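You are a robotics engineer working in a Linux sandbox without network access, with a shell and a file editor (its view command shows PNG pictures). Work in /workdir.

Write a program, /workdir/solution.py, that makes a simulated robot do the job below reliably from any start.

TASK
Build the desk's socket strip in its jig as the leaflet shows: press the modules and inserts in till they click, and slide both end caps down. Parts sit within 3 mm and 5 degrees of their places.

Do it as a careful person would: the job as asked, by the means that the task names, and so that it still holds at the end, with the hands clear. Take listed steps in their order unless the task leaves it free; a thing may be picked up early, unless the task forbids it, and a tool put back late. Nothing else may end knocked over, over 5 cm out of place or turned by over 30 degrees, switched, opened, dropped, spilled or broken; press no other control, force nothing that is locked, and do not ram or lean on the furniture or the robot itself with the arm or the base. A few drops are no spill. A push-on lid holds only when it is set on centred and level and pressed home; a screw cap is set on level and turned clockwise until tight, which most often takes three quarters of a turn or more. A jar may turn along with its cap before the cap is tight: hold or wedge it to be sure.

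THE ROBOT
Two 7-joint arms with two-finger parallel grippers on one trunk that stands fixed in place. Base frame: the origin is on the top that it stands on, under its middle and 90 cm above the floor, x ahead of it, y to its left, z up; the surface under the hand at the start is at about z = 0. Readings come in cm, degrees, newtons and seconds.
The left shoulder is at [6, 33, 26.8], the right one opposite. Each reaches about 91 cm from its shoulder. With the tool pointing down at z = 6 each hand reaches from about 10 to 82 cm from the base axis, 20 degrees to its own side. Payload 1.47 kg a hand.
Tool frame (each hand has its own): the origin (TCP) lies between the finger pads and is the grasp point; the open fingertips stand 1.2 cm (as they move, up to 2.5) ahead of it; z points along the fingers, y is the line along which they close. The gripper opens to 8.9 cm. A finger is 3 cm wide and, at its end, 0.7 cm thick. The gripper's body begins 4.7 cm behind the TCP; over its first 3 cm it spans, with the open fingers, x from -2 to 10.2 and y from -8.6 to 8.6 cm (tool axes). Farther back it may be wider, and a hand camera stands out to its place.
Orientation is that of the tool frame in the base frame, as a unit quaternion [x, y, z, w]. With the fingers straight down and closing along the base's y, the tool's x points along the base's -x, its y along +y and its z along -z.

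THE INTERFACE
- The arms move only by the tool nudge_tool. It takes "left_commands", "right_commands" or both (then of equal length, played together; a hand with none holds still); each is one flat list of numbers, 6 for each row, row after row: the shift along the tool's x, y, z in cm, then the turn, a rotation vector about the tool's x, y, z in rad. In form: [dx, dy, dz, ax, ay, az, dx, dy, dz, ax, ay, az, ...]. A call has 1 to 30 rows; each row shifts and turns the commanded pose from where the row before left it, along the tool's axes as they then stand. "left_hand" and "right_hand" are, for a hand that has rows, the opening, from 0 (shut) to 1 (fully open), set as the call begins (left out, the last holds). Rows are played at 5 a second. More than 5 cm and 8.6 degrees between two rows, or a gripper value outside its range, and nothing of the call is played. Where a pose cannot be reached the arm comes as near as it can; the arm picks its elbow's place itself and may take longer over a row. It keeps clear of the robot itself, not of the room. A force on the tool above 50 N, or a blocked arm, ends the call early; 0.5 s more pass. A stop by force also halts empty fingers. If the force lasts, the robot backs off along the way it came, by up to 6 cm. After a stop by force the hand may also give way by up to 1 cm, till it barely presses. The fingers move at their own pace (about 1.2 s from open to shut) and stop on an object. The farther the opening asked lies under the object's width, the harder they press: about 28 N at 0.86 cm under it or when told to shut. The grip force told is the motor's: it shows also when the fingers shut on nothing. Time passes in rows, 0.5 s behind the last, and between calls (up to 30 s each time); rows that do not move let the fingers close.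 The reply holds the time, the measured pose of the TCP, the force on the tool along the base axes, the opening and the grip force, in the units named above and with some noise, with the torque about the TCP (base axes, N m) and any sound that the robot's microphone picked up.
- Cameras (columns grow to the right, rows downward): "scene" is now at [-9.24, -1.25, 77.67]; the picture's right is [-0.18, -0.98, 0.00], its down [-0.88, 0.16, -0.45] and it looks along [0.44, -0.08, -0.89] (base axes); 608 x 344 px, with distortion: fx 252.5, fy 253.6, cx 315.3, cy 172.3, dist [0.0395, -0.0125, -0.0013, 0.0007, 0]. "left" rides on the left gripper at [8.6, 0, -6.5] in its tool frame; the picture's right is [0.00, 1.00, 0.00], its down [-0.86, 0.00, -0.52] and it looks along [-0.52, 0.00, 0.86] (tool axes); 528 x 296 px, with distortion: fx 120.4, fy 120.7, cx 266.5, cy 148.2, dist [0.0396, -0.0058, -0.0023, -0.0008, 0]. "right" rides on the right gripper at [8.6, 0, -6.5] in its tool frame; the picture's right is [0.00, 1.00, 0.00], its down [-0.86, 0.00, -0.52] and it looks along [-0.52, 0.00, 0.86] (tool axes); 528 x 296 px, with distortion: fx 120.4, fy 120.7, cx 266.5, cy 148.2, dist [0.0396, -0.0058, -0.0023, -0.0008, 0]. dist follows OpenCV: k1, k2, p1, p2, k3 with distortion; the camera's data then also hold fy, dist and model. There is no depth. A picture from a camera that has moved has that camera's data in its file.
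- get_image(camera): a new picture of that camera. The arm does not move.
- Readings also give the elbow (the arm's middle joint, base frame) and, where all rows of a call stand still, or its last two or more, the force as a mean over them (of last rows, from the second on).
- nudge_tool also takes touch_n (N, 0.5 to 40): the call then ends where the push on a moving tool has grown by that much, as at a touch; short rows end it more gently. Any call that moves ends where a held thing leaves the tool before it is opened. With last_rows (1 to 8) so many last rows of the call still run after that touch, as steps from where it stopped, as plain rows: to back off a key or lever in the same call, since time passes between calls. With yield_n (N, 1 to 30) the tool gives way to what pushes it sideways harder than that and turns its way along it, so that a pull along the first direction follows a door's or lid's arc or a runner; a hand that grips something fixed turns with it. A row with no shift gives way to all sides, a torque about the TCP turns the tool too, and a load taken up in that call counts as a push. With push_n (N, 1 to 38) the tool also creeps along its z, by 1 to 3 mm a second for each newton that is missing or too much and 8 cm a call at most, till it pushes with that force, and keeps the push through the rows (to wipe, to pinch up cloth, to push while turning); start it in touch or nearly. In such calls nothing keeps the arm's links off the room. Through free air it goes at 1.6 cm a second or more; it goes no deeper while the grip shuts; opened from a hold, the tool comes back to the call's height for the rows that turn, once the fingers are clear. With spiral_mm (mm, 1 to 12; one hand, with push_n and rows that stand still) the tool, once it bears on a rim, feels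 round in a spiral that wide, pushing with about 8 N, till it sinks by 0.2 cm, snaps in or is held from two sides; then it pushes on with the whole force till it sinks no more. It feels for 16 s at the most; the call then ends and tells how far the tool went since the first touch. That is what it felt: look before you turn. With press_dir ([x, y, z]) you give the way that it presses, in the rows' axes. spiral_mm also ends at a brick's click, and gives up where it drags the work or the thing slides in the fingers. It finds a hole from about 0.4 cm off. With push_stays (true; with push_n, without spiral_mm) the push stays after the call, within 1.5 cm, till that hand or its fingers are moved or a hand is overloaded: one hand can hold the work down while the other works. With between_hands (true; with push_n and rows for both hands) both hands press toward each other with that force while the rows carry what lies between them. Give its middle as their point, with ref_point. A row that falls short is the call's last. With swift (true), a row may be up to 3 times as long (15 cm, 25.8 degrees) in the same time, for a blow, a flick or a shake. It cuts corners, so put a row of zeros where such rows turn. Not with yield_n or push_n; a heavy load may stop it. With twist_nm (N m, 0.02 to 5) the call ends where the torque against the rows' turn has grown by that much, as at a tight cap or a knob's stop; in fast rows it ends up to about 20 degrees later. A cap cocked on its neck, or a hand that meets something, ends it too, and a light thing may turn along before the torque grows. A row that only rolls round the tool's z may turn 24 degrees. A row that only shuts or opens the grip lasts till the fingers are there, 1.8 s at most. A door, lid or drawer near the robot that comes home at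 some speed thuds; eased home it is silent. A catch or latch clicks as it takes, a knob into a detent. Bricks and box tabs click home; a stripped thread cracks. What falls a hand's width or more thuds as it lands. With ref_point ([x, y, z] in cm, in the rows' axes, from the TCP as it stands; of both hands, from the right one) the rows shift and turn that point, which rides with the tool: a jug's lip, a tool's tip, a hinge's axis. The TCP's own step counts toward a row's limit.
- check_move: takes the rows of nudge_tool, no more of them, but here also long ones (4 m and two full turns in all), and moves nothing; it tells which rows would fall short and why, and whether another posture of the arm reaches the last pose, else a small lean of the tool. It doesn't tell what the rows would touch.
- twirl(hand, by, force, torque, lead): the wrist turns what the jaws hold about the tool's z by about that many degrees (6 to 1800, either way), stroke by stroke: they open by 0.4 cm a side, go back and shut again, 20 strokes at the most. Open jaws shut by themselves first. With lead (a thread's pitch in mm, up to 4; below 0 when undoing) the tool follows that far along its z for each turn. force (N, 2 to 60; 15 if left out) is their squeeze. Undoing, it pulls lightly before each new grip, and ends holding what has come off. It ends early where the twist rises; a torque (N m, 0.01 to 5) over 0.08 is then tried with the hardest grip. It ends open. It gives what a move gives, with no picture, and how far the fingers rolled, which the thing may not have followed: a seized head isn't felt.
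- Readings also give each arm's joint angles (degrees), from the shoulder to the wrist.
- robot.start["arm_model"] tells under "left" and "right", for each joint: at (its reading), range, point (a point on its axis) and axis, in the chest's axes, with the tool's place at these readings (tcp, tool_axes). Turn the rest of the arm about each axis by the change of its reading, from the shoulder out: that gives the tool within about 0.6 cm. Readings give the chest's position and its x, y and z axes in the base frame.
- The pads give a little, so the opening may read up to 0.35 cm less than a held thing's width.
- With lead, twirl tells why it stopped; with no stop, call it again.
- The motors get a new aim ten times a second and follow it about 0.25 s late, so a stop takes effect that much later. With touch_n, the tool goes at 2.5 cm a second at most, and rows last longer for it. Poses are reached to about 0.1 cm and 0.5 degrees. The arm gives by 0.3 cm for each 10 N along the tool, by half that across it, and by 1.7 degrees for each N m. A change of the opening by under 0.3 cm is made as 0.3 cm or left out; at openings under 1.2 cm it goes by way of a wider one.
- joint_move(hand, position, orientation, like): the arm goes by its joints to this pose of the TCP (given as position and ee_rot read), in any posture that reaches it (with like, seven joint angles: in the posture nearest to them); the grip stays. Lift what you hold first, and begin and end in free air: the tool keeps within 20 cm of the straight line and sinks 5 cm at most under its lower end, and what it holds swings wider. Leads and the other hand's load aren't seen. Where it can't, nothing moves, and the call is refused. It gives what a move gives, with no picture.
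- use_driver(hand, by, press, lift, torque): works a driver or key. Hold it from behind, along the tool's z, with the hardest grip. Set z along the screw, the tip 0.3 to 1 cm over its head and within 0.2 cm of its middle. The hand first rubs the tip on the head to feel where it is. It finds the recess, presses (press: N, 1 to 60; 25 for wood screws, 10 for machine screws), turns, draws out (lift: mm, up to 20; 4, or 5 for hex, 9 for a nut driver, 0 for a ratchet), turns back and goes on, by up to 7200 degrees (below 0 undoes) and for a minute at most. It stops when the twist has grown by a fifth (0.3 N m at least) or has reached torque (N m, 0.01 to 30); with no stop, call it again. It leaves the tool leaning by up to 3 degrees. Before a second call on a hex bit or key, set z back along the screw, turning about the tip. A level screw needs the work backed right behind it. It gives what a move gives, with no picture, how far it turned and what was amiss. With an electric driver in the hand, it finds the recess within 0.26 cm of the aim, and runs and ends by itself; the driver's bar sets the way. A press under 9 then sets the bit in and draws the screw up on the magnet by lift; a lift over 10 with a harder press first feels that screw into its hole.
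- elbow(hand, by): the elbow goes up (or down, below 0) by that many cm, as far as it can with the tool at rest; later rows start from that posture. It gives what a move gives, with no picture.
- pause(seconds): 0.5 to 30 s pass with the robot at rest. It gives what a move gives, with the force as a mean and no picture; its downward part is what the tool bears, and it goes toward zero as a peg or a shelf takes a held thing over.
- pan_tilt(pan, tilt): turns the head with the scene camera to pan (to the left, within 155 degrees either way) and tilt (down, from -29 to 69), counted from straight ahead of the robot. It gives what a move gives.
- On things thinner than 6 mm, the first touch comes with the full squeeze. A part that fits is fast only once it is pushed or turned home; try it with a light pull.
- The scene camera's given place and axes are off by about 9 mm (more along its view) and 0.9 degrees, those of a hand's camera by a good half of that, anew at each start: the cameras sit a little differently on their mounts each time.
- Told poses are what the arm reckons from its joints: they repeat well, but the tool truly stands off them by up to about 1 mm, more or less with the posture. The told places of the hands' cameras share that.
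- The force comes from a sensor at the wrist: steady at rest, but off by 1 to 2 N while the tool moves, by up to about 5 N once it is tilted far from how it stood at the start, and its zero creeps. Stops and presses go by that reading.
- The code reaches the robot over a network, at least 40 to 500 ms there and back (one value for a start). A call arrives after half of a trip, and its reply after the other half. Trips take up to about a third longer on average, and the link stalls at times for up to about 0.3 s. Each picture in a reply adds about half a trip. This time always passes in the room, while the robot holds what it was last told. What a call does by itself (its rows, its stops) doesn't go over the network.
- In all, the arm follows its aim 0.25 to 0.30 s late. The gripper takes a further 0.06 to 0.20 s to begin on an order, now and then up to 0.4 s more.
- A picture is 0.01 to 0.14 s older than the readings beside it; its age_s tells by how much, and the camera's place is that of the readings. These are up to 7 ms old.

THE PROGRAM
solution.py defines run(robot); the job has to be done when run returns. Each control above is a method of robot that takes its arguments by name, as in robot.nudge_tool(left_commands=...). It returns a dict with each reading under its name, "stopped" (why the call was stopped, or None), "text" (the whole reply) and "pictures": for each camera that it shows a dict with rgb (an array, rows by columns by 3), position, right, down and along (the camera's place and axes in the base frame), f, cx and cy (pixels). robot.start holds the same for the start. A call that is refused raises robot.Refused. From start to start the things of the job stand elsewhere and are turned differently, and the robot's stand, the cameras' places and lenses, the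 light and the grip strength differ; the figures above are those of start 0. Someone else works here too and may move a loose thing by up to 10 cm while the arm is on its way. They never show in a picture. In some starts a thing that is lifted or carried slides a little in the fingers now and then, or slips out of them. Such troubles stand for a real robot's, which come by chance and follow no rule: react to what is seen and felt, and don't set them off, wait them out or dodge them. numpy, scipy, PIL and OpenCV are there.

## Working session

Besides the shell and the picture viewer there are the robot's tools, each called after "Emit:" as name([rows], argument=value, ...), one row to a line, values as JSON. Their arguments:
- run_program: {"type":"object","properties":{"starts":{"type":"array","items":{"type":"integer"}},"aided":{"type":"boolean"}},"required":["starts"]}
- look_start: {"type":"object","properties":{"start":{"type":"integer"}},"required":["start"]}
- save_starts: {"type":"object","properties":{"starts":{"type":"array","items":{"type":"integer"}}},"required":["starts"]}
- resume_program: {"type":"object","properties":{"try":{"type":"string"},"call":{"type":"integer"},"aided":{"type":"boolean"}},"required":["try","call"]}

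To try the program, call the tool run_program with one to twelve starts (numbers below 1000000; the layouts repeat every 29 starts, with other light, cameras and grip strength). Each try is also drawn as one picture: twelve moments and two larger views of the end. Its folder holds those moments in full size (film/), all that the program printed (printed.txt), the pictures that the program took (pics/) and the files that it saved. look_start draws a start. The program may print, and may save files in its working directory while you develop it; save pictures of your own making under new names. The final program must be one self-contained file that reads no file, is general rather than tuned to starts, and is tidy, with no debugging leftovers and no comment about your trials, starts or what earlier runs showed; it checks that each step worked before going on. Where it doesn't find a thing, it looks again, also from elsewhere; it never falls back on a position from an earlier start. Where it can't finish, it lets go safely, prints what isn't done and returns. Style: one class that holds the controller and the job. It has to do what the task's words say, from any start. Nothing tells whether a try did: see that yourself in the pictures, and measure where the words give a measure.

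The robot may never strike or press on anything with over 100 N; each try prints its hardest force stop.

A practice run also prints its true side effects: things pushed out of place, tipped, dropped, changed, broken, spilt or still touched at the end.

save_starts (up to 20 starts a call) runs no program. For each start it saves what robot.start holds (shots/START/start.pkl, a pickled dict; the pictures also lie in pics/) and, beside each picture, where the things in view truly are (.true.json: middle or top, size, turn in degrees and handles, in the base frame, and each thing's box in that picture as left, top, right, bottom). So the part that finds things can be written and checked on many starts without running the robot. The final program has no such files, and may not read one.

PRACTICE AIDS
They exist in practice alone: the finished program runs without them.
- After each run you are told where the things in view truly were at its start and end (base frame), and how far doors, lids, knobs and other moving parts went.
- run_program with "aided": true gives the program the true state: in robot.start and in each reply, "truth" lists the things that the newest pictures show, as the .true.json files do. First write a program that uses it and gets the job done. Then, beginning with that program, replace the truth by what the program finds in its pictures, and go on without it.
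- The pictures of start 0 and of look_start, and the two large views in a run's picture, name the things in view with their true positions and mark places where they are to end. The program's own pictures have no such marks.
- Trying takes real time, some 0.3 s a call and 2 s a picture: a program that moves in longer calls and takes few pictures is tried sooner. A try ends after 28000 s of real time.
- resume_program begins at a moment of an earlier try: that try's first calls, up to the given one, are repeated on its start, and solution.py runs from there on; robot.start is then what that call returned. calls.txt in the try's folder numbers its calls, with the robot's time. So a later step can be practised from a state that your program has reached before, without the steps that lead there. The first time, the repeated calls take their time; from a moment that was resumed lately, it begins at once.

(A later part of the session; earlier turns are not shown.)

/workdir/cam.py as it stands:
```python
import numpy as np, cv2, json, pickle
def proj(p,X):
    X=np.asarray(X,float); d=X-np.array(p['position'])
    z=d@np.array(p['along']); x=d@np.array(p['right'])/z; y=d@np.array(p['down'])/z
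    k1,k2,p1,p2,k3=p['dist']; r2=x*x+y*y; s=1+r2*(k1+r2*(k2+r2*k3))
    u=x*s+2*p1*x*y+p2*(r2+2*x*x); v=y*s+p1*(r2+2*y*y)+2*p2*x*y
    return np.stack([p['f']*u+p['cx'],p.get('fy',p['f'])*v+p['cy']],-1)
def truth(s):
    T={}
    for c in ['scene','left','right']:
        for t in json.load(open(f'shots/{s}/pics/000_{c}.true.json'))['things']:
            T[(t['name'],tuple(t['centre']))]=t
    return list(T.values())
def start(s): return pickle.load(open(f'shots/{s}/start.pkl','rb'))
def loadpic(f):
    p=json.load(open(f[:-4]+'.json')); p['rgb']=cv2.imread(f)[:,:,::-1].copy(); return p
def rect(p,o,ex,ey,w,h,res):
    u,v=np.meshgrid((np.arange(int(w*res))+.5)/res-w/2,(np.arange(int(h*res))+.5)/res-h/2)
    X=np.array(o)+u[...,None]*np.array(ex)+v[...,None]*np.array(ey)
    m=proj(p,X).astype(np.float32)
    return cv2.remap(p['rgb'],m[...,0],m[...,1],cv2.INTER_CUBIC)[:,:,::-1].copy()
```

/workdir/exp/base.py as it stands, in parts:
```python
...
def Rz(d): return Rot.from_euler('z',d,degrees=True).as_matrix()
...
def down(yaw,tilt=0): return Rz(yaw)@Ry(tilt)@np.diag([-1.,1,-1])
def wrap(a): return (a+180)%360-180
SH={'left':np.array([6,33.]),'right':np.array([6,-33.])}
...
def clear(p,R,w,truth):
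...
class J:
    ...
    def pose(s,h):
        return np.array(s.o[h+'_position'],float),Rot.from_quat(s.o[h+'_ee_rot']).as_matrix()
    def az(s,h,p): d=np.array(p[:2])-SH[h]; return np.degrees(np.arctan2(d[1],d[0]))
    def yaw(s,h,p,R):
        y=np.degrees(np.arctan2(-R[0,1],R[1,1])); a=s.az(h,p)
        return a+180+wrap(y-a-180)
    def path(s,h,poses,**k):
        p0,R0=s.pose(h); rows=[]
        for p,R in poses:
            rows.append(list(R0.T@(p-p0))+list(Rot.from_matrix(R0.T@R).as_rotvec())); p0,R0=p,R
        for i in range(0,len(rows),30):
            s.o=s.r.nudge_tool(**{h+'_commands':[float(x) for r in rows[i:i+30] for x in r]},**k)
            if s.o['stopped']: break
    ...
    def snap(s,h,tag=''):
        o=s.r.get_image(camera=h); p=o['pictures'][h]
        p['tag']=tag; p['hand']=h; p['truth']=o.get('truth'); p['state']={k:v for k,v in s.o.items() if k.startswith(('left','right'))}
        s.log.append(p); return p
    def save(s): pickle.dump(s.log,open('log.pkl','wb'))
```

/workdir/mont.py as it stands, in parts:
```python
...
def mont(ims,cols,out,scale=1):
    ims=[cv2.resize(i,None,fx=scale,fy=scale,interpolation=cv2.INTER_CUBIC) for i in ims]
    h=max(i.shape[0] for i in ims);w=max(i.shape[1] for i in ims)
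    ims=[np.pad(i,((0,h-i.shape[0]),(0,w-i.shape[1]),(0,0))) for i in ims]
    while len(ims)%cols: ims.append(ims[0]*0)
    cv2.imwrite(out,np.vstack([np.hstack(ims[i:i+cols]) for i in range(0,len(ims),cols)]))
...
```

Emit:
run_program(starts=[25], aided=true)

```text
start 25: the program ran to its end; ended at 268 s after 184 calls; force stops 0; side effects: none; picture: runs/004_start25/film.png
truly, at the start (base frame, cm): channel end cap middle [23.3, 25.3, 3.1], turned -32.0 degrees; channel end cap middle [34.4, -20.2, 3.1], turned 82.0 degrees; switch module middle [46.6, 2.0, 3.1], turned 88.0 degrees; fuse module middle [43.2, 11.8, 3.1], turned -157.0 degrees; white mains module middle [39.0, 19.0, 2.9], turned 100.0 degrees; white mains module middle [39.9, -5.1, 2.9], turned -130.0 degrees; red mains module middle [39.5, 25.8, 2.9], turned -176.0 degrees; charging module middle [41.5, -12.0, 2.9], turned -79.0 degrees; network module middle [45.8, -21.3, 2.9], turned -168.0 degrees; network insert middle [44.9, 27.6, 2.0], turned 127.0 degrees; network insert middle [35.8, -11.0, 2.0], turned 28.0 degrees; green assembly board middle [33.5, 5.0, 1.1], turned -90.0 degrees; socket strip channel middle [26.5, 5.0, 2.6], turned -90.0 degrees; socket strip leaflet middle [63.0, 4.4, 13.3], turned -94.0 degrees; spray bottle trigger middle [73.6, 38.2, 22.5], turned to -0.0 degrees (shut 0.0, open 20.0); sponge middle [43.0, 51.0, 1.6]
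truly, at the end (base frame, cm): channel end cap middle [23.3, 25.3, 3.1], turned -32.0 degrees; channel end cap middle [34.4, -20.2, 3.1], turned 82.0 degrees; switch module middle [46.6, 2.0, 3.1], turned 88.0 degrees; fuse module middle [43.2, 11.8, 3.1], turned -157.0 degrees; white mains module middle [40.4, 18.4, 2.9], turned 134.0 degrees; white mains module middle [39.9, -5.1, 2.9], turned -130.0 degrees; red mains module middle [36.1, 24.3, 2.9], turned 155.0 degrees; charging module middle [41.5, -12.0, 2.9], turned -79.0 degrees; network module middle [45.8, -21.3, 2.9], turned -168.0 degrees; network insert middle [44.9, 27.6, 2.0], turned 127.0 degrees; network insert middle [35.8, -11.0, 2.0], turned 28.0 degrees; green assembly board middle [33.5, 5.0, 1.1], turned -90.0 degrees; socket strip channel middle [26.5, 5.0, 2.6], turned -90.0 degrees; socket strip leaflet middle [63.0, 4.4, 13.3], turned -94.0 degrees; blue microfibre cloth middle [60.9, -45.0, 0.9], its own corners [[67.8, -35.8, 0.3], [66.8, -38.4, 2.5], [66.9, -38.8, 2.8], [67.8, -36.0, 0.1]], 14% lying open; sponge middle [43.0, 51.0, 1.6]
truly, parts that move: spray bottle trigger turns from 0 (shut) to 20 (open) degrees: -0 at the start, -0 to -0 on the way, -0 at the end; left desk cable flap turns from 0 (shut) to 105 (open) degrees: -0 at the start, -0 to -0 on the way, -0 at the end
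, 32.0, 103.7] [-0.1, -0.1, -0.4]
right [30.92 25.2   3.  ] [  2.49 -11.98   7.03] [ 1.000e-02 -2.300e-01 -1.917e+01] None 169.9 [15.4, 31.3, 49.5, 109.6, -30.0, 52.9, 94.8] [0.3, -0.4, -0.3]
right [39.79 21.71  3.  ] [-6.39 -8.48  7.03] [   0.2    -0.18 -108.7 ] None 172.9 [15.3, 31.3, 49.6, 109.6, -30.0, 52.9, 94.3] [0.1, -0.4, -0.1]
right [41.84 24.66  7.  ] [ -8.44 -11.44   3.03] [ 3.300e-01 -8.000e-02 -1.687e+02] None 175.8 [15.4, 31.3, 49.6, 109.6, -30.0, 52.9, 94.3] [0.2, -0.3, -0.1]
right [ 45.27 -19.73   3.5 ] [-0.03 -0.01  0.  ] [ 0.02  0.26 -0.01] None 182.4 [-57.6, 43.5, 75.4, 135.6, -59.8, 50.3, -55.6] [0.0, -0.1, 0.0]
right [ 45.59 -12.29   3.  ] [-0.   -0.05 -0.04] [-0.   -0.11  0.1 ] None 187.5 [-45.0, 54.4, 75.7, 128.2, -67.2, 58.8, -103.9] [0.5, -0.4, 0.0]
right [40.43 -6.5   3.  ] [-0.09  0.04 -0.06] [ 0.15  0.18 -0.13] None 198.3 [-9.5, 21.3, 45.3, 135.3, -28.2, 32.6, 137.1] [0.2, -0.3, 0.0]
right [ 37.48 -12.78   3.5 ] [0.04 0.06 0.02] [-0.02  0.23 -0.33] None 204.5 [-24.7, 9.4, 55.0, 148.2, -16.6, 27.5, 34.1] [0.3, -0.8, 0.1]
right [ 37.21 -20.85   3.  ] [-0.09  0.06 -0.07] [-0.45  0.36  0.02] None 208.7 [-36.7, 0.5, 58.0, 156.5, -1.9, 23.7, 26.0] [0.1, -0.4, -0.3]
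right [ 46.65 -25.31   3.  ] [0.04 0.06 0.03] [-0.06 -0.25  0.02] None 214.8 [-24.5, 14.1, 33.6, 140.5, -16.5, 28.6, -79.1] [-0.1, 0.1, -0.1]
right [ 48.85 -18.56   3.  ] [ 0.03 -0.   -0.08] [0.09 0.4  0.2 ] None 224.1 [-5.0, 18.8, 22.8, 132.0, -13.5, 31.5, 166.2] [0.1, -0.1, -0.4]
right [ 44.95 -17.29   3.5 ] [ 0.01 -0.04  0.02] [ 0.16  0.02 -0.07] None 229.3 [-9.4, 13.6, 30.0, 139.2, -13.3, 29.7, 109.7] [0.1, 0.1, -0.2]
right [38.03 22.42  7.  ] [ 0.12 -0.48  1.53] [-0.04  0.11 -1.47] None 237.1 [15.9, 75.9, 82.9, 77.3, -74.5, 86.5, 56.4] [0.4, -0.1, -0.2]
right [48.12 19.63  4.  ] [0.29 0.06 0.91] [ 0.1   0.35 -0.08] None 242.4 [16.5, 82.6, 82.9, 62.3, -79.7, 87.2, -33.8] [4.0, -0.8, 12.5]
right [ 44.39 -11.3    7.  ] [0.05 0.06 0.02] [-0.11  0.23 -0.29] None 247.5 [-47.7, 83.0, 94.8, 127.0, -81.4, 89.8, -98.2] [0.4, 0.0, -0.1]
right [31.05 -8.03  3.  ] [ 0.06 -0.05 -0.03] [ 0.3  -0.2   0.31] None 256.4 [-46.1, 56.7, 85.8, 146.7, -73.5, 60.3, 126.7] [0.4, -0.7, -0.1]
right [ 33.63 -14.48   3.  ] [-0.06  0.01 -0.02] [-0.2  -0.11 -0.2 ] None 262.4 [-61.2, 74.8, 89.9, 149.8, -82.4, 77.1, 29.9] [0.2, -0.2, -0.4]
right [ 35.6 -16.6   3. ] [-0.01  0.04  0.01] [-0.16  0.   -0.27] None 267.0 [-64.9, 79.4, 90.3, 148.5, -84.2, 81.3, -4.6] [0.1, -0.2, -0.5]
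real 185.17992115020752
```

```bash
cd /workdir; head -42 runs/004_start25/printed.txt | cut -c1-700
```

```text
[{'name': 'channel end cap', 'centre': [23.3, 25.3, 3.1], 'size': [2.8, 5.2, 4.6], 'yaw': -32.0, 'tilt': 0, 'foot_top_z': [0.8, 5.4]}, {'name': 'channel end cap', 'centre': [34.4, -20.2, 3.1], 'size': [2.8, 5.2, 4.6], 'yaw': 82.0, 'tilt': 0, 'foot_top_z': [0.8, 5.4]}, {'name': 'switch module', 'cent
left [32. 25. 32.] [-0.09  0.07 -0.02] [-0.11 -0.23  0.  ] None 1.2 [68.9, -52.8, -31.9, 135.3, -25.0, 92.4, -132.9] [-0.1, -0.1, -0.1]
right [32.  0. 20.] [0.01 0.06 0.02] [-0.11  0.    0.23] None 2.7 [42.4, -7.5, 9.2, 129.9, 1.3, 57.7, -129.4] [-0.1, 0.1, 0.3]
zero [32.01, 0.01, 20.03] [-0.002, 1.0, 0.0, 0.0]
zero [32.01, 0.02, 20.02] [-0.002, 1.0, 0.0, 0.0]
right [32.  0. 20.] [0.01 0.02 0.02] [ 0.    0.   -0.34] None 5.3 [42.3, -7.6, 9.1, 130.0, 1.4, 57.6, -129.1] [0.1, -0.1, -0.1]
right [32.  0. 20.] [0.01 0.02 0.02] [0.   0.   0.23] None 6.2 [42.4, -7.6, 9.1, 130.0, 1.4, 57.6, -129.6] [-0.1, -0.1, 0.1]
right [32.  0. 20.] [ 0.   -0.02 -0.12] [ 0.    0.   -0.34] None 7.0 [42.3, -7.5, 9.1, 130.1, 1.4, 57.4, -129.1] [0.1, 0.0, 0.0]
dx 0.03 [32.0, -0.02, 19.89] [0.003, 1.0, 0.0, 0.0]
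dx 0.03 [31.91, -0.04, 19.91] [0.003, 1.0, 0.0, 0.0]
dx 0.03 [31.91, -0.04, 19.91] [0.003, 1.0, 0.0, 0.0]
dx 0.03 [31.91, -0.04, 19.91] [0.003, 1.0, 0.0, 0.0]
dx -0.03 [31.91, -0.04, 19.91] [0.003, 1.0, 0.0, 0.0]
dx -0.03 [31.91, -0.04, 19.91] [0.003, 1.0, 0.0, 0.0]
dx -0.03 [31.91, -0.04, 19.91] [0.003, 1.0, 0.0, 0.0]
dx -0.03 [31.91, -0.04, 19.91] [0.003, 1.0, 0.0, 0.0]
{'stopped': None, 'text': 'right hand would fall short: row 1, 2 (row 1: joint 2, 4 at its end (1 is at the shoulder); short by 3.2 cm and 0.0 degrees; another posture of the arm reaches the last pose)', 'right hand would fall short': 'row 1, 2 (row 1: joint 2, 4 at its end (1 is at the shoulder); short by 3.2 cm and 0.0 degrees; another posture of the arm reaches the last pose)', 'truth': [{'name': 'channel end cap', 'centre': [23.3, 25.3, 3.1], 'size': [2.8, 5.2, 4.6], 'yaw': -32.0, 'tilt': 0, 'foot_top_z': [0.8, 5.4]}, {'name': 'channel end cap', 'centre': [34.4, -20.2, 3.1], 'size': [2.8, 5.2, 4.6], 'yaw': 82.0, 'tilt': 0, 'foot_top_z': [0.8, 5.4]}, {'name': 'switch module', 'centre': [4
right hand would fall short: row 1, 2 (row 1: joint 1, 7 at its end (1 is at the shoulder); short by 0.0 cm and 67.0 degrees; another posture of the arm reaches the last pose)
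right [31.89 25.    3.  ] [-1.000e-02 -1.260e+01  1.189e+01] [-0.23  0.23  1.08] None 18.4 [47.2, 15.4, 14.1, 111.5, -4.5, 53.9, -115.7] [0.1, 0.0, 0.2]
right [26.3 28.1  3. ] [  5.6  -15.68  11.92] [ -0.3    0.13 -43.92] None 21.3 [47.2, 15.4, 14.1, 111.5, -4.5, 53.9, -115.7] [-0.1, -0.2, 0.2]
right [19.82 27.47  3.  ] [ 12.05 -14.99  11.93] [  -0.38   -0.21 -149.83] None 24.4 [47.4, 15.5, 14.0, 111.3, -4.5, 54.0, -114.6] [0.0, -0.4, -0.2]
right [23.16 21.2   3.  ] [ 8.71 -8.72 11.93] [1.000e-02 3.600e-01 9.017e+01] None 27.6 [47.4, 15.5, 14.0, 111.3, -4.5, 54.0, -114.6] [0.2, -0.3, 0.0]
right [ 36.59 -15.05   3.  ] [-0.1   0.01 -0.03] [ 0.13  0.22 -0.1 ] None 38.7 [32.4, 3.0, -1.9, 152.9, 0.5, 24.2, 143.1] [-0.1, -0.1, -0.3]
right [ 30.34 -19.63   3.  ] [-0.01 -0.   -0.01] [-0.21  0.24 -0.15] None 44.8 [45.4, -10.0, -18.9, 167.6, -8.6, 22.5, 42.8] [-0.1, -0.1, -0.1]
right [ 33.83 -24.26   3.  ] [ 0.01 -0.13 -0.06] [-0.31  0.18 -0.19] None 50.6 [65.6, -10.6, -53.6, 164.3, -22.3, 23.9, -48.8] [0.0, -0.2, 0.1]
right [ 38.46 -20.77   3.  ] [ 0.01 -0.02  0.02] [0.24 0.21 0.09] None 56.4 [116.5, -15.1, -101.4, 152.7, -32.2, 28.1, -128.3] [-0.1, -0.1, -0.1]
right [44.67 10.38  3.  ] [-0.17  0.03 -0.04] [ 0.    0.   -0.09] None 65.9 [94.1, 55.4, -57.9, 97.5, 54.1, 59.4, 93.9] [0.0, 0.1, 0.0]
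right [42.98  0.08  3.  ] [ 0.04 -0.01  0.07] [ 0.    0.   -0.12] None 72.3 [87.5, 33.5, -47.1, 120.5, 37.4, 41.6, -12.0] [0.0, -0.1, -0.1]
right [44.43 -1.48  3.  ] [-0.03 -0.01  0.04] [ 0.13  0.47 -0.26] None 77.0 [80.6, 31.4, -42.4, 120.6, 33.5, 40.4, -41.8] [0.1, -0.1, -0.2]
right [50.7   1.86  3.5 ] [0.03 0.09 0.06] [ 0.23 -0.    0.05] None 83.7 [58.1, 35.5, -22.5, 104.3, 19.1, 43.8, -152.7] [0.2, -0.2, -0.2]
right [35.28  8.44  3.  ] [ 0.01  0.03 -0.04] [ 0.07  0.25 -0.04] None 91.3 [98.4, 34.9, -45.7, 117.7, 37.4, 42.8, 6.1] [0.0, -0.4, -0.1]
right [44.8   8.03  3.  ] [ 0.06 -0.08 -0.05] [ 0.25 -0.03 -0.16] None 97.3 [73.8, 38.0, -30.6, 104.6, 26.8, 44.6, -83.9] [0.1, -0.3, -0.2]
right [46.97 13.4   3.  ] [0.13 0.06 0.06] [ 0.2   0.16 -0.4 ] None 103.1 [59.4, 43.6, -13.9, 89.0, 13.0, 48.9, -161.9] [0.3, 0.1, 0.3]
right [41.6  15.57  3.  ] [-0.05 -0.03  0.  ] [-0.06 -0.1  -0.16] None 114.3 [94.4, 55.8, -53.9, 91.7, 50.6, 59.7, 92.5] [-0.1, -0.5, -0.2]
right [39.49 24.58  3.  ] [0.03 0.01 0.14] [-0.08  0.08 -0.11] None 121.0 [32.7, 62.5, 45.7, 69.4, -44.2, 65.5, 175.3] [0.5, -0.6, 0.0]
right [34.96 18.29  3.  ] [2.97 4.12 0.45] [ 1.200e-01  1.000e-02 -6.949e+01] None 124.8 [20.5, 67.9, 64.2, 78.7, -61.8, 71.1, 148.8] [-0.2, -0.3, -0.1]
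right [39.71 14.96  3.  ] [-0.03  0.04 -0.03] [-0.16 -0.01 -0.02] None 132.4 [2.3, 74.6, 77.5, 94.0, -75.2, 77.0, -7.0] [0.1, 0.1, -0.2]
right [47.47 20.49  3.  ] [0.08 0.04 0.01] [ 0.14 -0.33 -0.13] None 138.4 [17.6, 82.8, 79.9, 63.1, -79.4, 84.2, -110.4] [0.2, -0.1, 0.1]
right [ 32.86 -10.03   6.5 ] [ 0.06  0.02 -0.08] [-0.11 -0.03  0.02] None 145.9 [-53.4, 61.5, 93.8, 146.0, -70.2, 68.8, 54.8] [0.3, -0.1, 0.0]
right [41.3  -8.95  5.5 ] [-0.    0.03  0.05] [-0.16 -0.03 -0.05] None 151.2 [-45.6, 73.0, 89.5, 130.8, -77.4, 78.8, -26.0] [-0.1, 0.2, 0.1]
right [41.63 -1.38  3.  ] [ 0.02  0.   -0.05] [-0.19 -0.12  0.25] None 160.3 [4.9, 25.7, 36.5, 126.0, -26.6, 35.8, 175.5] [0.2, -0.3, 0.0]
right [36.76 -2.46  3.  ] [-0.02  0.07 -0.02] [0.25 0.03 0.23] None 165.8 [-0.5, 20.3, 43.5, 135.6, -26.4, 32.0, 103.7] [-0.1, -0.1, -0.4]
```

View /workdir/runs/004_start25/film.png

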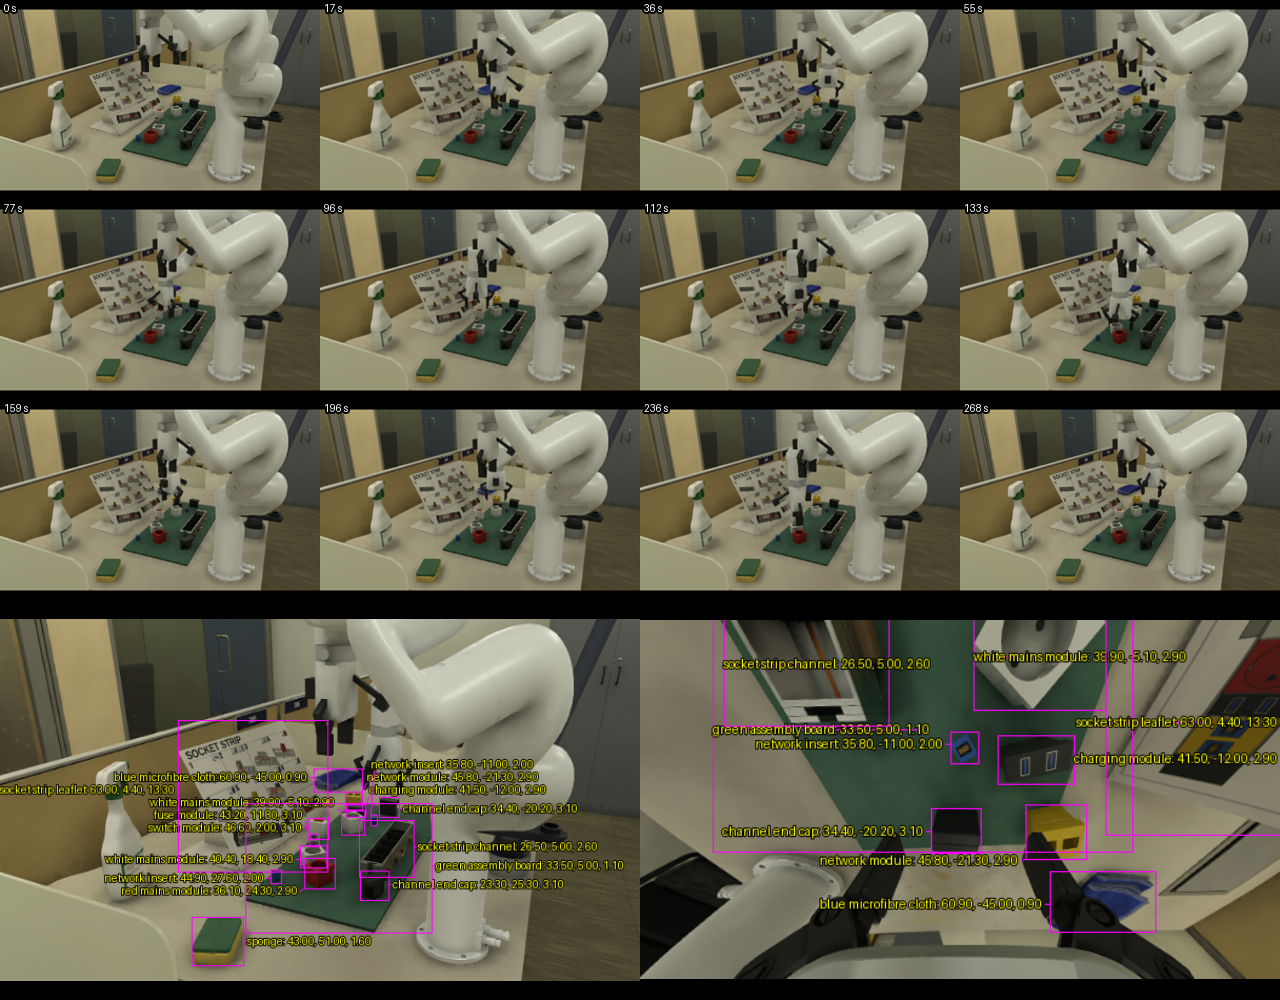

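```bash
cd /workdir; cat > /tmp/c.py <<'E'
import sys,os; sys.path.insert(0,'.')
from cam import *; from mont import mont
L=pickle.load(open('runs/004_start25/log.pkl','rb'))
ims=[]
for i,p in enumerate(L):
    t=p['tag']; c=np.array(t['centre']); d=c-p['position']; D=np.linalg.norm(d)
    if D>13: continue
    d/=D; ex=p['right']-d*(d@p['right']); ex/=np.linalg.norm(ex); ey=np.cross(d,ex)
    w=4.5 if 'ins' in t['name'] else 10
    im=rect(p,c,ex,ey,w,w,310/w); im=(255*(im/255.)**.6).astype(np.uint8)
    cv2.putText(im,f"{i} {t['name'][:12]}",(5,15),0,.5,(0,255,255),1); ims.append(im)
mont(ims,6,'/tmp/a.png')
E
python3 /tmp/c.py
```

```text
(no output)
```

View /tmp/a.png

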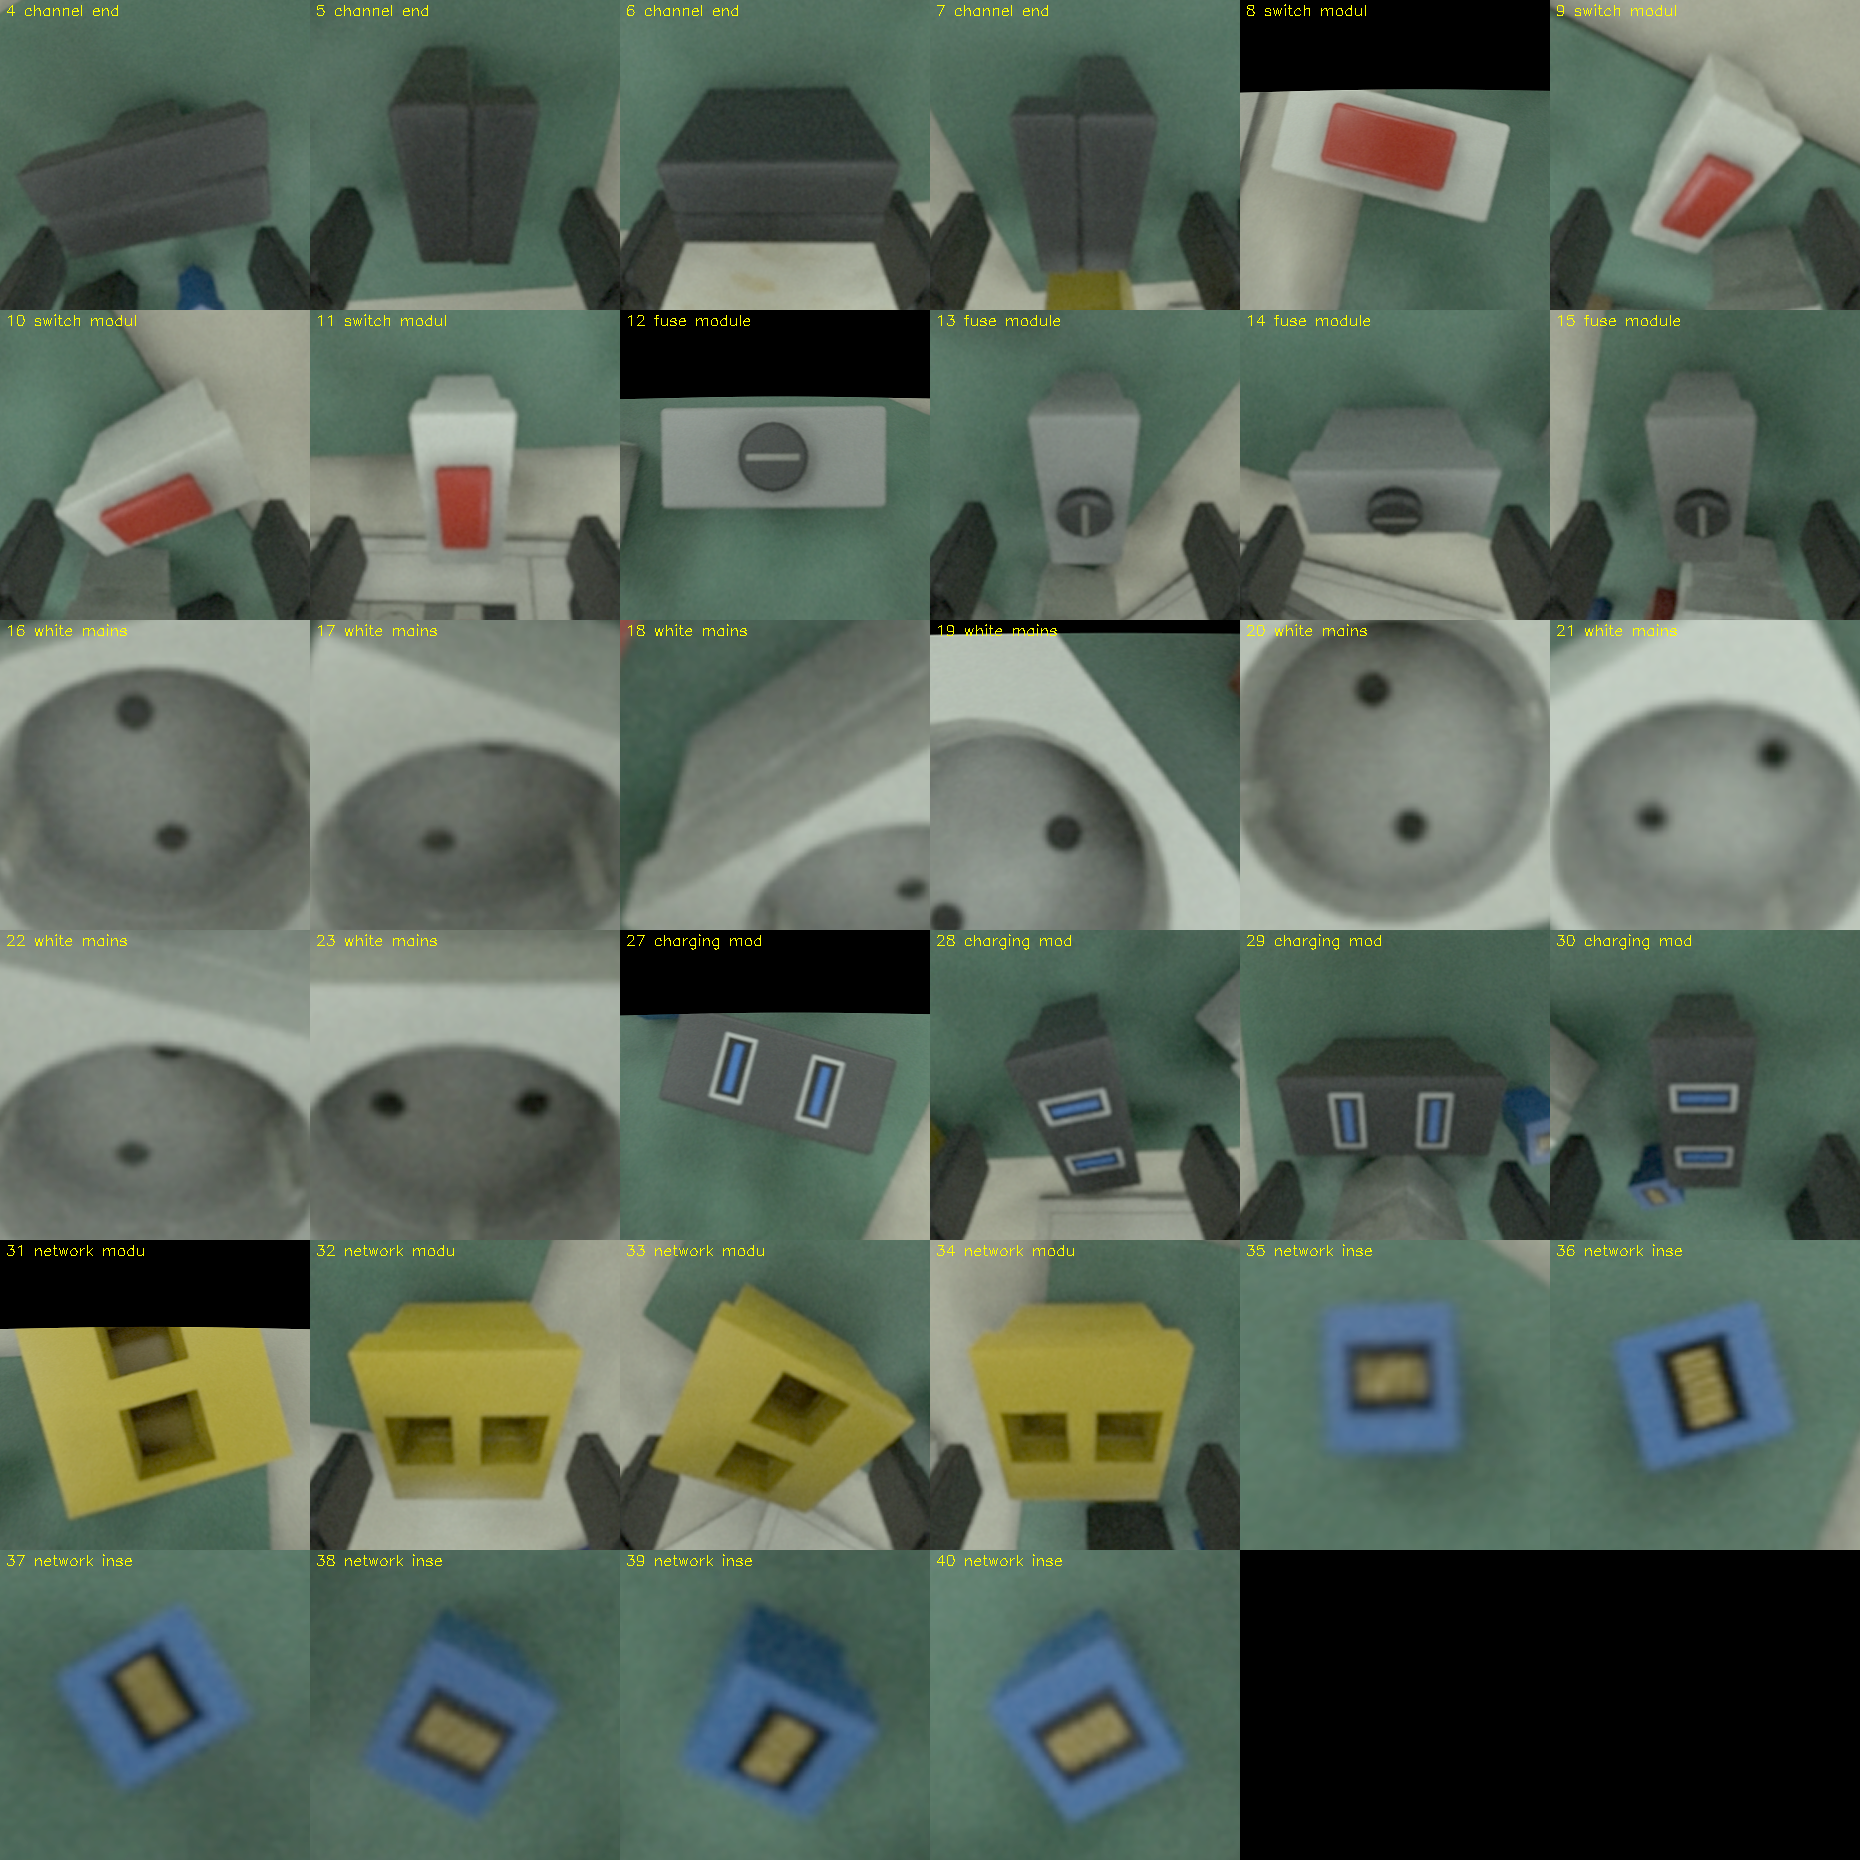

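```bash
cd /workdir; cat >> exp/base.py <<'E'
    def fk(s,h,q):
        m=s.r.start['arm_model'][h]; R=np.eye(3); t=np.zeros(3); ax=[];pt=[]
        for a,c,d in zip(np.array(m['axis']),np.array(m['point']),np.radians(np.array(q)-m['at'])):
            ax.append(R@a); pt.append(R@c+t)
            Q=Rot.from_rotvec(a/np.linalg.norm(a)*d).as_matrix(); t=t+R@(c-Q@c); R=R@Q
        p=R@m['tcp']+t; ax=np.array(ax)
        return p+s.r.start['chest position'],R@np.array(m['tool_axes']).T,np.vstack([np.cross(ax,p-np.array(pt)).T/30,ax.T])
    def ik(s,h,p,R,q3=0):
        sg=-1 if h=='left' else 1
        q=np.array([sg*s.az(h,p),10,q3,120,0,50,-sg*(s.yaw(h,p,R)-s.az(h,p)-180)])
        for i in range(40):
            a,A,Jc=s.fk(h,q); e=np.r_[(p-a)/30,Rot.from_matrix(R@A.T).as_rotvec()]
            if np.linalg.norm(e)<1e-3: break
            Jc[:,2]=0; d=np.degrees(Jc.T@np.linalg.solve(Jc@Jc.T+1e-3*np.eye(6),e)); q=q+d/max(1,abs(d).max()/20)
        else: return None
        q[6]=wrap(q[6]); rg=np.array(s.r.start['arm_model'][h]['range'])
        return q if (q>rg[:,0]+5).all() and (q<rg[:,1]-5).all() else None
    def jm(s,h,p,R,verbose=True):
        p=np.array(p,float); q=s.ik(h,p,R); t0=time.time(); ts=s.o['time_s']
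        s.o=s.r.joint_move(hand=h,position=p.tolist(),orientation=Rot.from_matrix(R).as_quat().tolist(),like=q.tolist())
        a,A=s.pose(h)
        if verbose: print('jm',h,p.round(1),(a-p).round(2),np.degrees(Rot.from_matrix(A@R.T).as_rotvec()).round(2),s.o['stopped'],round(s.o['time_s']-ts,1),round(time.time()-t0,1),q.round(0),(s.o[h+'_joint angles']-q).round(1))
    def rel(s,h,R,d,n=1,zeros=0,**k):
        s.o=s.r.nudge_tool(**{h+'_commands':[float(x) for x in list(R.T@np.array(d)/n)+[0,0,0]]*n+[0.]*6*zeros},**k)
        return s.pose(h)[0]
E
cat > exp/e3.py <<'E'
def run(robot):
    t0=time.time(); np.set_printoptions(suppress=True,linewidth=200)
    j=J(robot); T=j.truth
    park={'left':([22,48,30],down(180)),'right':([22,-48,30],down(180))}
    park={'left':([30,42,30],down(180)),'right':([30,-42,30],down(180))}
    for h in park: j.jm(h,*park[h])
    ch=[t for t in T if t['name']=='socket strip channel'][0]
    h='right'; R=down(-90)
    for y in [-6,0,6]:
        p=np.array([ch['centre'][0],ch['centre'][1]+y,14]); j.jm(h,p,R)
        p=p+[0,0,-4]; e=j.rel(h,R,[0,0,-4],4)-p; print(' down',e.round(2))
        for k in range(4):
            p=p+[0,0,-.3]; e=j.rel(h,R,np.array([0,0,-.3])-e,3)-p; print(' corr',e.round(2),j.o['right_ee_rot'])
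        e=j.rel(h,R,[0,0,0],5)-p; print(' rest',e.round(2)); j.rel(h,R,[0,0,5],2)
    for h in ['right','left']:
      for t in T:
        if not any(k in t['name'] for k in ['module','cap','insert']): continue
        c=np.array(t['centre'])
        if h!=min(SH,key=lambda k:abs(np.linalg.norm(c[:2]-SH[k])-43)): continue
        if t['tilt']<45 and not any(k in t['name'] for k in ['switch','cap','network']): continue
        for n,a in enumerate(np.arange(0,360,90)+t['yaw']):
            best=None
            tilt=-35 if t['tilt']<45 else 0
            for da in [0,-15,15]:
              for dist in ([7,8.5,10] if tilt else [0,2,4]):
                for z in np.arange(3,7,.5):
                    R=down(a+da,tilt); u=Rz(a+da)[:,0]; p=c-u*dist-R@[8.6,0,-6.5]; p[2]=z
                    if not 22<np.linalg.norm(p[:2]-SH[h])<68: continue
                    if clear(p,R,8.88,T)>.6:
                        cost=z+abs(da)*.05+abs(dist-(4 if n else 0))*.5
                        if (best is None or cost<best[0]) and j.ik(h,p,R) is not None and j.ik(h,p+[0,0,10],R) is not None: best=(cost,p,R)
                        break
            if best is None: continue
            _,p,R=best
            try: j.jm(h,p+[0,0,10],R)
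            except robot.Refused as e: print(e); continue
            print('  ',(j.rel(h,R,[0,0,-10],4)-p).round(2)); j.snap(h,t); j.rel(h,R,[0,0,10],3)
      j.jm(h,*park[h])
    j.save(); print('real',time.time()-t0)
E
cat exp/base.py exp/e3.py > solution.py
```

```text
(no output)
```

Emit:
run_program(starts=[19,10], aided=true)

```text
start 19: the program ran to its end; ended at 148 s after 101 calls; force stops 0; side effects: none; picture: runs/005_start19/film.png
truly, at the start (base frame, cm): channel end cap middle [21.6, 25.4, 3.1], turned 37.0 degrees; channel end cap middle [17.3, -29.0, 3.1], turned 20.0 degrees; switch module middle [28.6, -9.5, 3.1], turned -17.0 degrees; fuse module middle [31.4, 6.7, 3.1], turned -124.0 degrees; white mains module middle [31.3, 13.9, 2.9], turned -38.0 degrees; white mains module middle [24.3, -18.4, 2.9], turned 80.0 degrees; red mains module middle [36.9, 24.5, 2.9], turned -5.0 degrees; charging module middle [44.6, 24.1, 1.1], turned 180.0 degrees; network module middle [34.7, -24.6, 2.9], turned 140.0 degrees; network insert middle [45.3, 7.4, 0.9], turned -101.0 degrees; network insert middle [41.8, -12.1, 2.0], turned 140.0 degrees; spray bottle trigger middle [61.0, 32.5, 22.5], turned to -0.0 degrees (shut 0.0, open 20.0); socket strip leaflet middle [58.4, 0.8, 13.3], turned -92.0 degrees; green assembly board middle [28.5, 0.0, 1.1], turned -90.0 degrees; socket strip channel middle [21.5, 0.0, 2.6], turned -90.0 degrees; spray bottle middle [60.9, 36.1, 13.5], turned 92.0 degrees
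truly, at the end (base frame, cm): channel end cap middle [21.6, 25.4, 3.1], turned 37.0 degrees; channel end cap middle [17.3, -29.0, 3.1], turned 20.0 degrees; switch module middle [28.6, -9.5, 3.1], turned -17.0 degrees; fuse module middle [31.4, 6.7, 3.1], turned -124.0 degrees; white mains module middle [31.3, 13.9, 2.9], turned -38.0 degrees; white mains module middle [24.3, -18.4, 2.9], turned 80.0 degrees; red mains module middle [36.9, 24.5, 2.9], turned -5.0 degrees; charging module middle [44.6, 24.1, 1.1], turned 180.0 degrees; network module middle [34.7, -24.6, 2.9], turned 140.0 degrees; network insert middle [45.3, 7.4, 0.9], turned -101.0 degrees; network insert middle [41.8, -12.1, 2.0], turned 140.0 degrees; sponge middle [38.0, 46.0, 1.6]; spray bottle trigger middle [61.0, 32.5, 22.5], turned to -0.0 degrees (shut 0.0, open 20.0); spray bottle middle [60.9, 36.1, 13.5], turned 92.0 degrees; blue microfibre cloth middle [55.9, -50.0, 0.9], its own corners [[62.8, -40.8, 0.3], [61.8, -43.4, 2.5], [61.9, -43.8, 2.8], [62.8, -40.9, 0.1]], 14% lying open
truly, parts that move: spray bottle trigger turns from 0 (shut) to 20 (open) degrees: -0 at the start, -0 to -0 on the way, -0 at the end; left desk cable flap turns from 0 (shut) to 105 (open) degrees: -0 at the start, -0 to -0 on the way, -0 at the end
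  58.  23.  94.] [-0.4 -0.1  0.4  0.   0.6  0.  -0.3]
   [ 0.08  0.03 -0.01]
jm right [39.6 -9.  14.5] [ 0.02 -0.02 -0.06] [-0.01 -0.    0.31] None 1.8 1.4 [ 19.   3.   0. 131.  38.  63.  51.] [ 1.2  0.1 -1.3 -0.  -0.1  0.1 -0.3]
   [ 0.05  0.04 -0.02]
jm right [ 40.2 -15.5  13.5] [0.   0.02 0.  ] [-0.17 -0.05  0.02] None 2.4 2.3 [ 37.  15.   0. 115. -16.  82. -22.] [-3.9  0.1  4.2 -0.1 -0.9  0.4  0.9]
   [-0.07 -0.01 -0.01]
jm right [ 43.5 -13.6  14. ] [-0.02  0.02  0.05] [-0.11 -0.13  0.13] None 1.7 1.4 [ 41.  -3.   0. 140. -49.  48. -63.] [-6.  -0.2  6.   0.2  0.  -0.3 -0.1]
   [-0.02 -0.01 -0.04]
jm right [ 43.3 -10.4  14. ] [-0.01 -0.04 -0.01] [ 0.42 -0.24 -0.18] None 4.0 2.9 [ 36.  -9.   0. 152.  73.   8.  96.] [-2.8 -0.   2.8 -0.2  2.3  0.4 -1.9]
   [ 0.06 -0.    0.04]
jm right [ 30. -42.  30.] [-0.02 -0.06 -0.02] [-0.11  0.   -0.11] None 3.1 2.3 [-21. -45.   0. 142.   0.  83. -21.] [ 0.8 -0.1 -0.6  0.  -0.5 -0.   0.6]
jm left [ 16.6 -29.3  13.5] [0.1  0.01 0.03] [-0.03 -0.27  0.07] None 4.0 3.0 [69. 37.  0. 85. 39. 64. 70.] [-1.3 -0.1  1.9  0.2 -1.3 -0.6  0.7]
   [0.02 0.   0.03]
jm left [ 32.2 -10.6  16.5] [ 0.    0.01 -0.01] [-0.05 -0.18 -0.13] None 4.1 2.3 [ 65.   2.   0. 134. -55.  31. -87.] [-6.4  0.1  6.4 -0.  -0.6  0.1  0.4]
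   [-0.01  0.04 -0.07]
jm left [27.8 -9.5 15. ] [-0.02  0.   -0.08] [ 0.18 -0.09 -0.1 ] None 3.6 2.3 [ 51.  24.   0. 101.  26.  81.  39.] [ 1.  -0.  -1.  -0.   0.1  0.1 -0. ]
   [-0.02 -0.04 -0.03]
jm left [36.  24.1 13. ] [ 0.02  0.06 -0.06] [-0.34 -0.11  0.11] None 2.2 1.4 [ 17. -22.   0. 156.   0.  46.  17.] [-0.6 -0.   0.4  0.1  0.6 -0.3 -0.6]
   [0.04 0.   0.06]
jm left [42.4 15.8 13.5] [ 0.03 -0.09  0.02] [-0.05  0.25  0.05] None 2.5 1.4 [ 25.  -5.   0. 139.   0.  46. 100.] [-3.7  0.2  3.8 -0.4  0.6  0.3 -0.4]
   [ 0.05 -0.01  0.01]
jm left [45.8 28.5 13. ] [ 0.06 -0.02  0.01] [-0.07  0.09  0.05] None 4.9 2.9 [  6.  -5.   0. 140.   0.  45. -99.] [ 3.4  0.1 -3.4 -0.2 -0.3  0.2  0.3]
   [ 0.02 -0.01  0.  ]
jm left [41.5 -0.3 13. ] [-0.    0.05  0.03] [-0.19 -0.12  0.01] None 4.9 2.9 [ 43.  10.   0. 121.   0.  48. 107.] [-1.7 -0.2  1.7  0.2 -0.3 -0.3  0.2]
   [ 0.08 -0.01  0.05]
jm left [40.8  8.3 13. ] [ 0.05 -0.02  0.02] [-0.11  0.01  0.09] None 2.8 1.9 [ 35.  -0.   0. 135.   0.  46.  24.] [-2.8  0.   2.8 -0.1  0.1  0.   0. ]
   [0.06 0.04 0.  ]
jm left [30. 42. 30.] [-0.09  0.04  0.04] [ 0.11 -0.46  0.11] None 1.8 1.1 [-21. -45.   0. 142.   0.  83. -21.] [-0.7 -0.6  0.4  0.3  0.4 -0.1 -0.4]
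real 130.71835827827454

start 10: the program ran to its end; ended at 137 s after 93 calls; force stops 0; side effects: none; picture: runs/005_start10/film.png
truly, at the start (base frame, cm): channel end cap middle [15.1, 12.7, 1.4], turned -85.0 degrees; channel end cap middle [45.1, -23.2, 3.1], turned -69.0 degrees; switch module middle [34.5, -12.0, 3.1], turned -90.0 degrees; fuse module middle [35.9, 21.9, 3.1], turned 36.0 degrees; white mains module middle [44.5, 20.9, 2.9], turned -113.0 degrees; white mains module middle [40.1, -6.8, 2.9], turned -173.0 degrees; red mains module middle [36.5, 29.0, 2.9], turned -90.0 degrees; charging module middle [46.6, -2.6, 2.9], turned 150.0 degrees; network module middle [18.2, -24.2, 2.6], turned 80.0 degrees; network insert middle [31.1, 29.3, 2.0], turned -92.0 degrees; network insert middle [42.5, -12.0, 2.0], turned -90.0 degrees; socket strip leaflet middle [62.5, -6.4, 13.3], turned -92.0 degrees; green assembly board middle [33.5, 5.0, 1.1], turned -90.0 degrees; spray bottle trigger middle [69.4, 41.5, 22.5], turned to -0.0 degrees (shut 0.0, open 20.0); socket strip channel middle [26.5, 5.0, 2.6], turned -90.0 degrees; sponge middle [43.0, 51.0, 1.6]
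truly, at the end (base frame, cm): channel end cap middle [13.2, 22.2, 1.4], turned -16.0 degrees; channel end cap middle [45.1, -23.2, 3.1], turned -69.0 degrees; switch module middle [34.5, -12.0, 3.1], turned -90.0 degrees; fuse module middle [35.9, 21.9, 3.1], turned 36.0 degrees; white mains module middle [44.5, 20.9, 2.9], turned -113.0 degrees; white mains module middle [40.1, -6.8, 2.9], turned -173.0 degrees; red mains module middle [36.5, 29.0, 2.9], turned -90.0 degrees; charging module middle [46.6, -2.6, 2.9], turned 150.0 degrees; network module middle [18.2, -24.2, 2.6], turned 80.0 degrees; network insert middle [31.1, 29.3, 2.0], turned -92.0 degrees; network insert middle [42.5, -12.0, 2.0], turned -90.0 degrees; sponge middle [43.0, 51.0, 1.6]; blue microfibre cloth middle [60.9, -45.0, 0.9], its own corners [[67.8, -35.8, 0.3], [66.8, -38.4, 2.5], [66.9, -38.8, 2.8], [67.8, -36.0, 0.1]], 14% lying open; spray bottle middle [69.6, 45.1, 13.5], turned 86.0 degrees
truly, parts that move: spray bottle trigger turns from 0 (shut) to 20 (open) degrees: -0 at the start, -0 to -0 on the way, -0 at the end; left desk cable flap turns from 0 (shut) to 105 (open) degrees: -0 at the start, -0 to -0 on the way, -0 at the end
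 -0.1  -0.6   0.5   0.4]
   [-0.03  0.01 -0.03]
jm right [ 48.2 -21.   14.5] [ 0.02 -0.06 -0.02] [0.17 0.17 0.11] None 3.9 3.3 [ 20. -10.   0. 152.  69.  10.  98.] [ 2.1 -0.  -2.3  0.  -0.6 -0.   0.2]
   [ 0.03 -0.01  0.04]
jm right [ 43.7 -19.7  14. ] [ 0.02 -0.03 -0.05] [ 0.11 -0.05  0.09] None 2.0 1.8 [  3.   2.   0. 133.  38.  63.  49.] [ 11.5   0.2 -11.7  -0.1   0.5   0.3  -0.6]
   [ 0.02 -0.   -0.01]
jm right [ 42.  -25.4  15. ] [-0.03 -0.    0.01] [-0.14 -0.16  0.21] None 2.2 1.6 [ 18.  13.   0. 114. -10.  86. -14.] [ 1.7  0.  -1.7  0.1  0.1 -0.2 -0.3]
   [ 0.04 -0.02 -0.02]
jm right [ 34.5 -15.8  14. ] [-0.01  0.02  0.01] [-0.08  0.05  0.15] None 1.5 1.2 [ 47.   1.   0. 133. -24.  75. -31.] [-13.5   0.1  13.6  -0.1  -0.2   0.2   0.1]
   [-0.03 -0.02  0.  ]
jm right [ 35.3 -12.   13.5] [-0.01  0.03  0.01] [-0.18 -0.06  0.18] None 2.0 1.4 [ 40. -24.   0. 164. -64.  24. -84.] [-1.   0.   1.2  0.   0.3 -0.3 -0.3]
   [0.04 0.03 0.05]
jm right [ 34.5 -11.2  16. ] [-0.01  0.05 -0.04] [-0.1   0.23 -0.18] None 4.1 3.0 [ 23. -23.   0. 158.  51.  43.  75.] [ 0.6  0.1 -0.4  0.  -0.2 -0.2  0.5]
   [ 0.04  0.06 -0.01]
jm right [ 33.7 -12.   14.5] [-0.03  0.01 -0.07] [0.03 0.17 0.11] None 2.1 1.3 [ 27.   8.   0. 122.  15.  82.  20.] [ 0.7  0.2 -0.8 -0.2  0.2  0.2 -0.3]
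   [-0.04  0.01 -0.01]
jm right [ 43.1 -14.2  16.5] [-0.01 -0.03  0.01] [-0.03 -0.07 -0.07] None 2.3 1.9 [ 43.   6.   0. 123. -32.  72. -46.] [-2.4 -0.   2.5 -0.  -0.3  0.2  0.3]
   [ 0.01 -0.03 -0.04]
jm right [ 30. -42.  30.] [-0.03 -0.04  0.02] [ 0.34 -0.   -0.23] None 2.7 1.6 [-21. -45.   0. 142.   0.  83. -21.] [ 0.9  0.1 -0.8 -0.1 -0.3  0.2  0.5]
jm left [ 17.4 -24.3  13.5] [0.11 0.02 0.01] [0.2  0.07 0.22] None 3.6 2.1 [67. 35.  0. 86. 35. 74. 57.] [-1.1  0.1  1.4 -0.1 -0.8 -0.2  0.7]
   [-0.05 -0.03  0.07]
jm left [ 17.9 -24.9  13.5] [-0.04 -0.03  0.02] [-0.17  0.35 -0.1 ] None 1.9 1.2 [ 75.  18.   0. 119.  56.  26.  92.] [-2.1  0.   2.2  0.  -0.5 -0.1  0.1]
   [ 0.04 -0.06  0.06]
jm left [31.2 33.1 16.5] [ 0.01 -0.02  0.03] [-0.18 -0.03  0.21] None 4.2 2.4 [ 27. -30.   0. 158. -33.  71. -49.] [ 0.2 -0.  -0.2 -0.1  0.1  0.1  0.1]
   [0.01 0.04 0.06]
jm left [30.3 29.3 15.5] [ 0.04 -0.02  0.01] [-0.04  0.17 -0.03] None 2.0 1.4 [  6.  -7.   0. 138.   2.  84.   3.] [ 1.7  0.2 -1.7 -0.2 -0.2  0.2  0.2]
   [-0.03 -0.02  0.  ]
jm left [30. 42. 30.] [-0.04  0.02  0.02] [-0.11  0.    0.  ] None 1.8 1.0 [-21. -45.   0. 142.  -0.  83. -21.] [ 0.9  0.  -0.7 -0.2 -0.5  0.2  0.4]
real 120.6799087524414
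```

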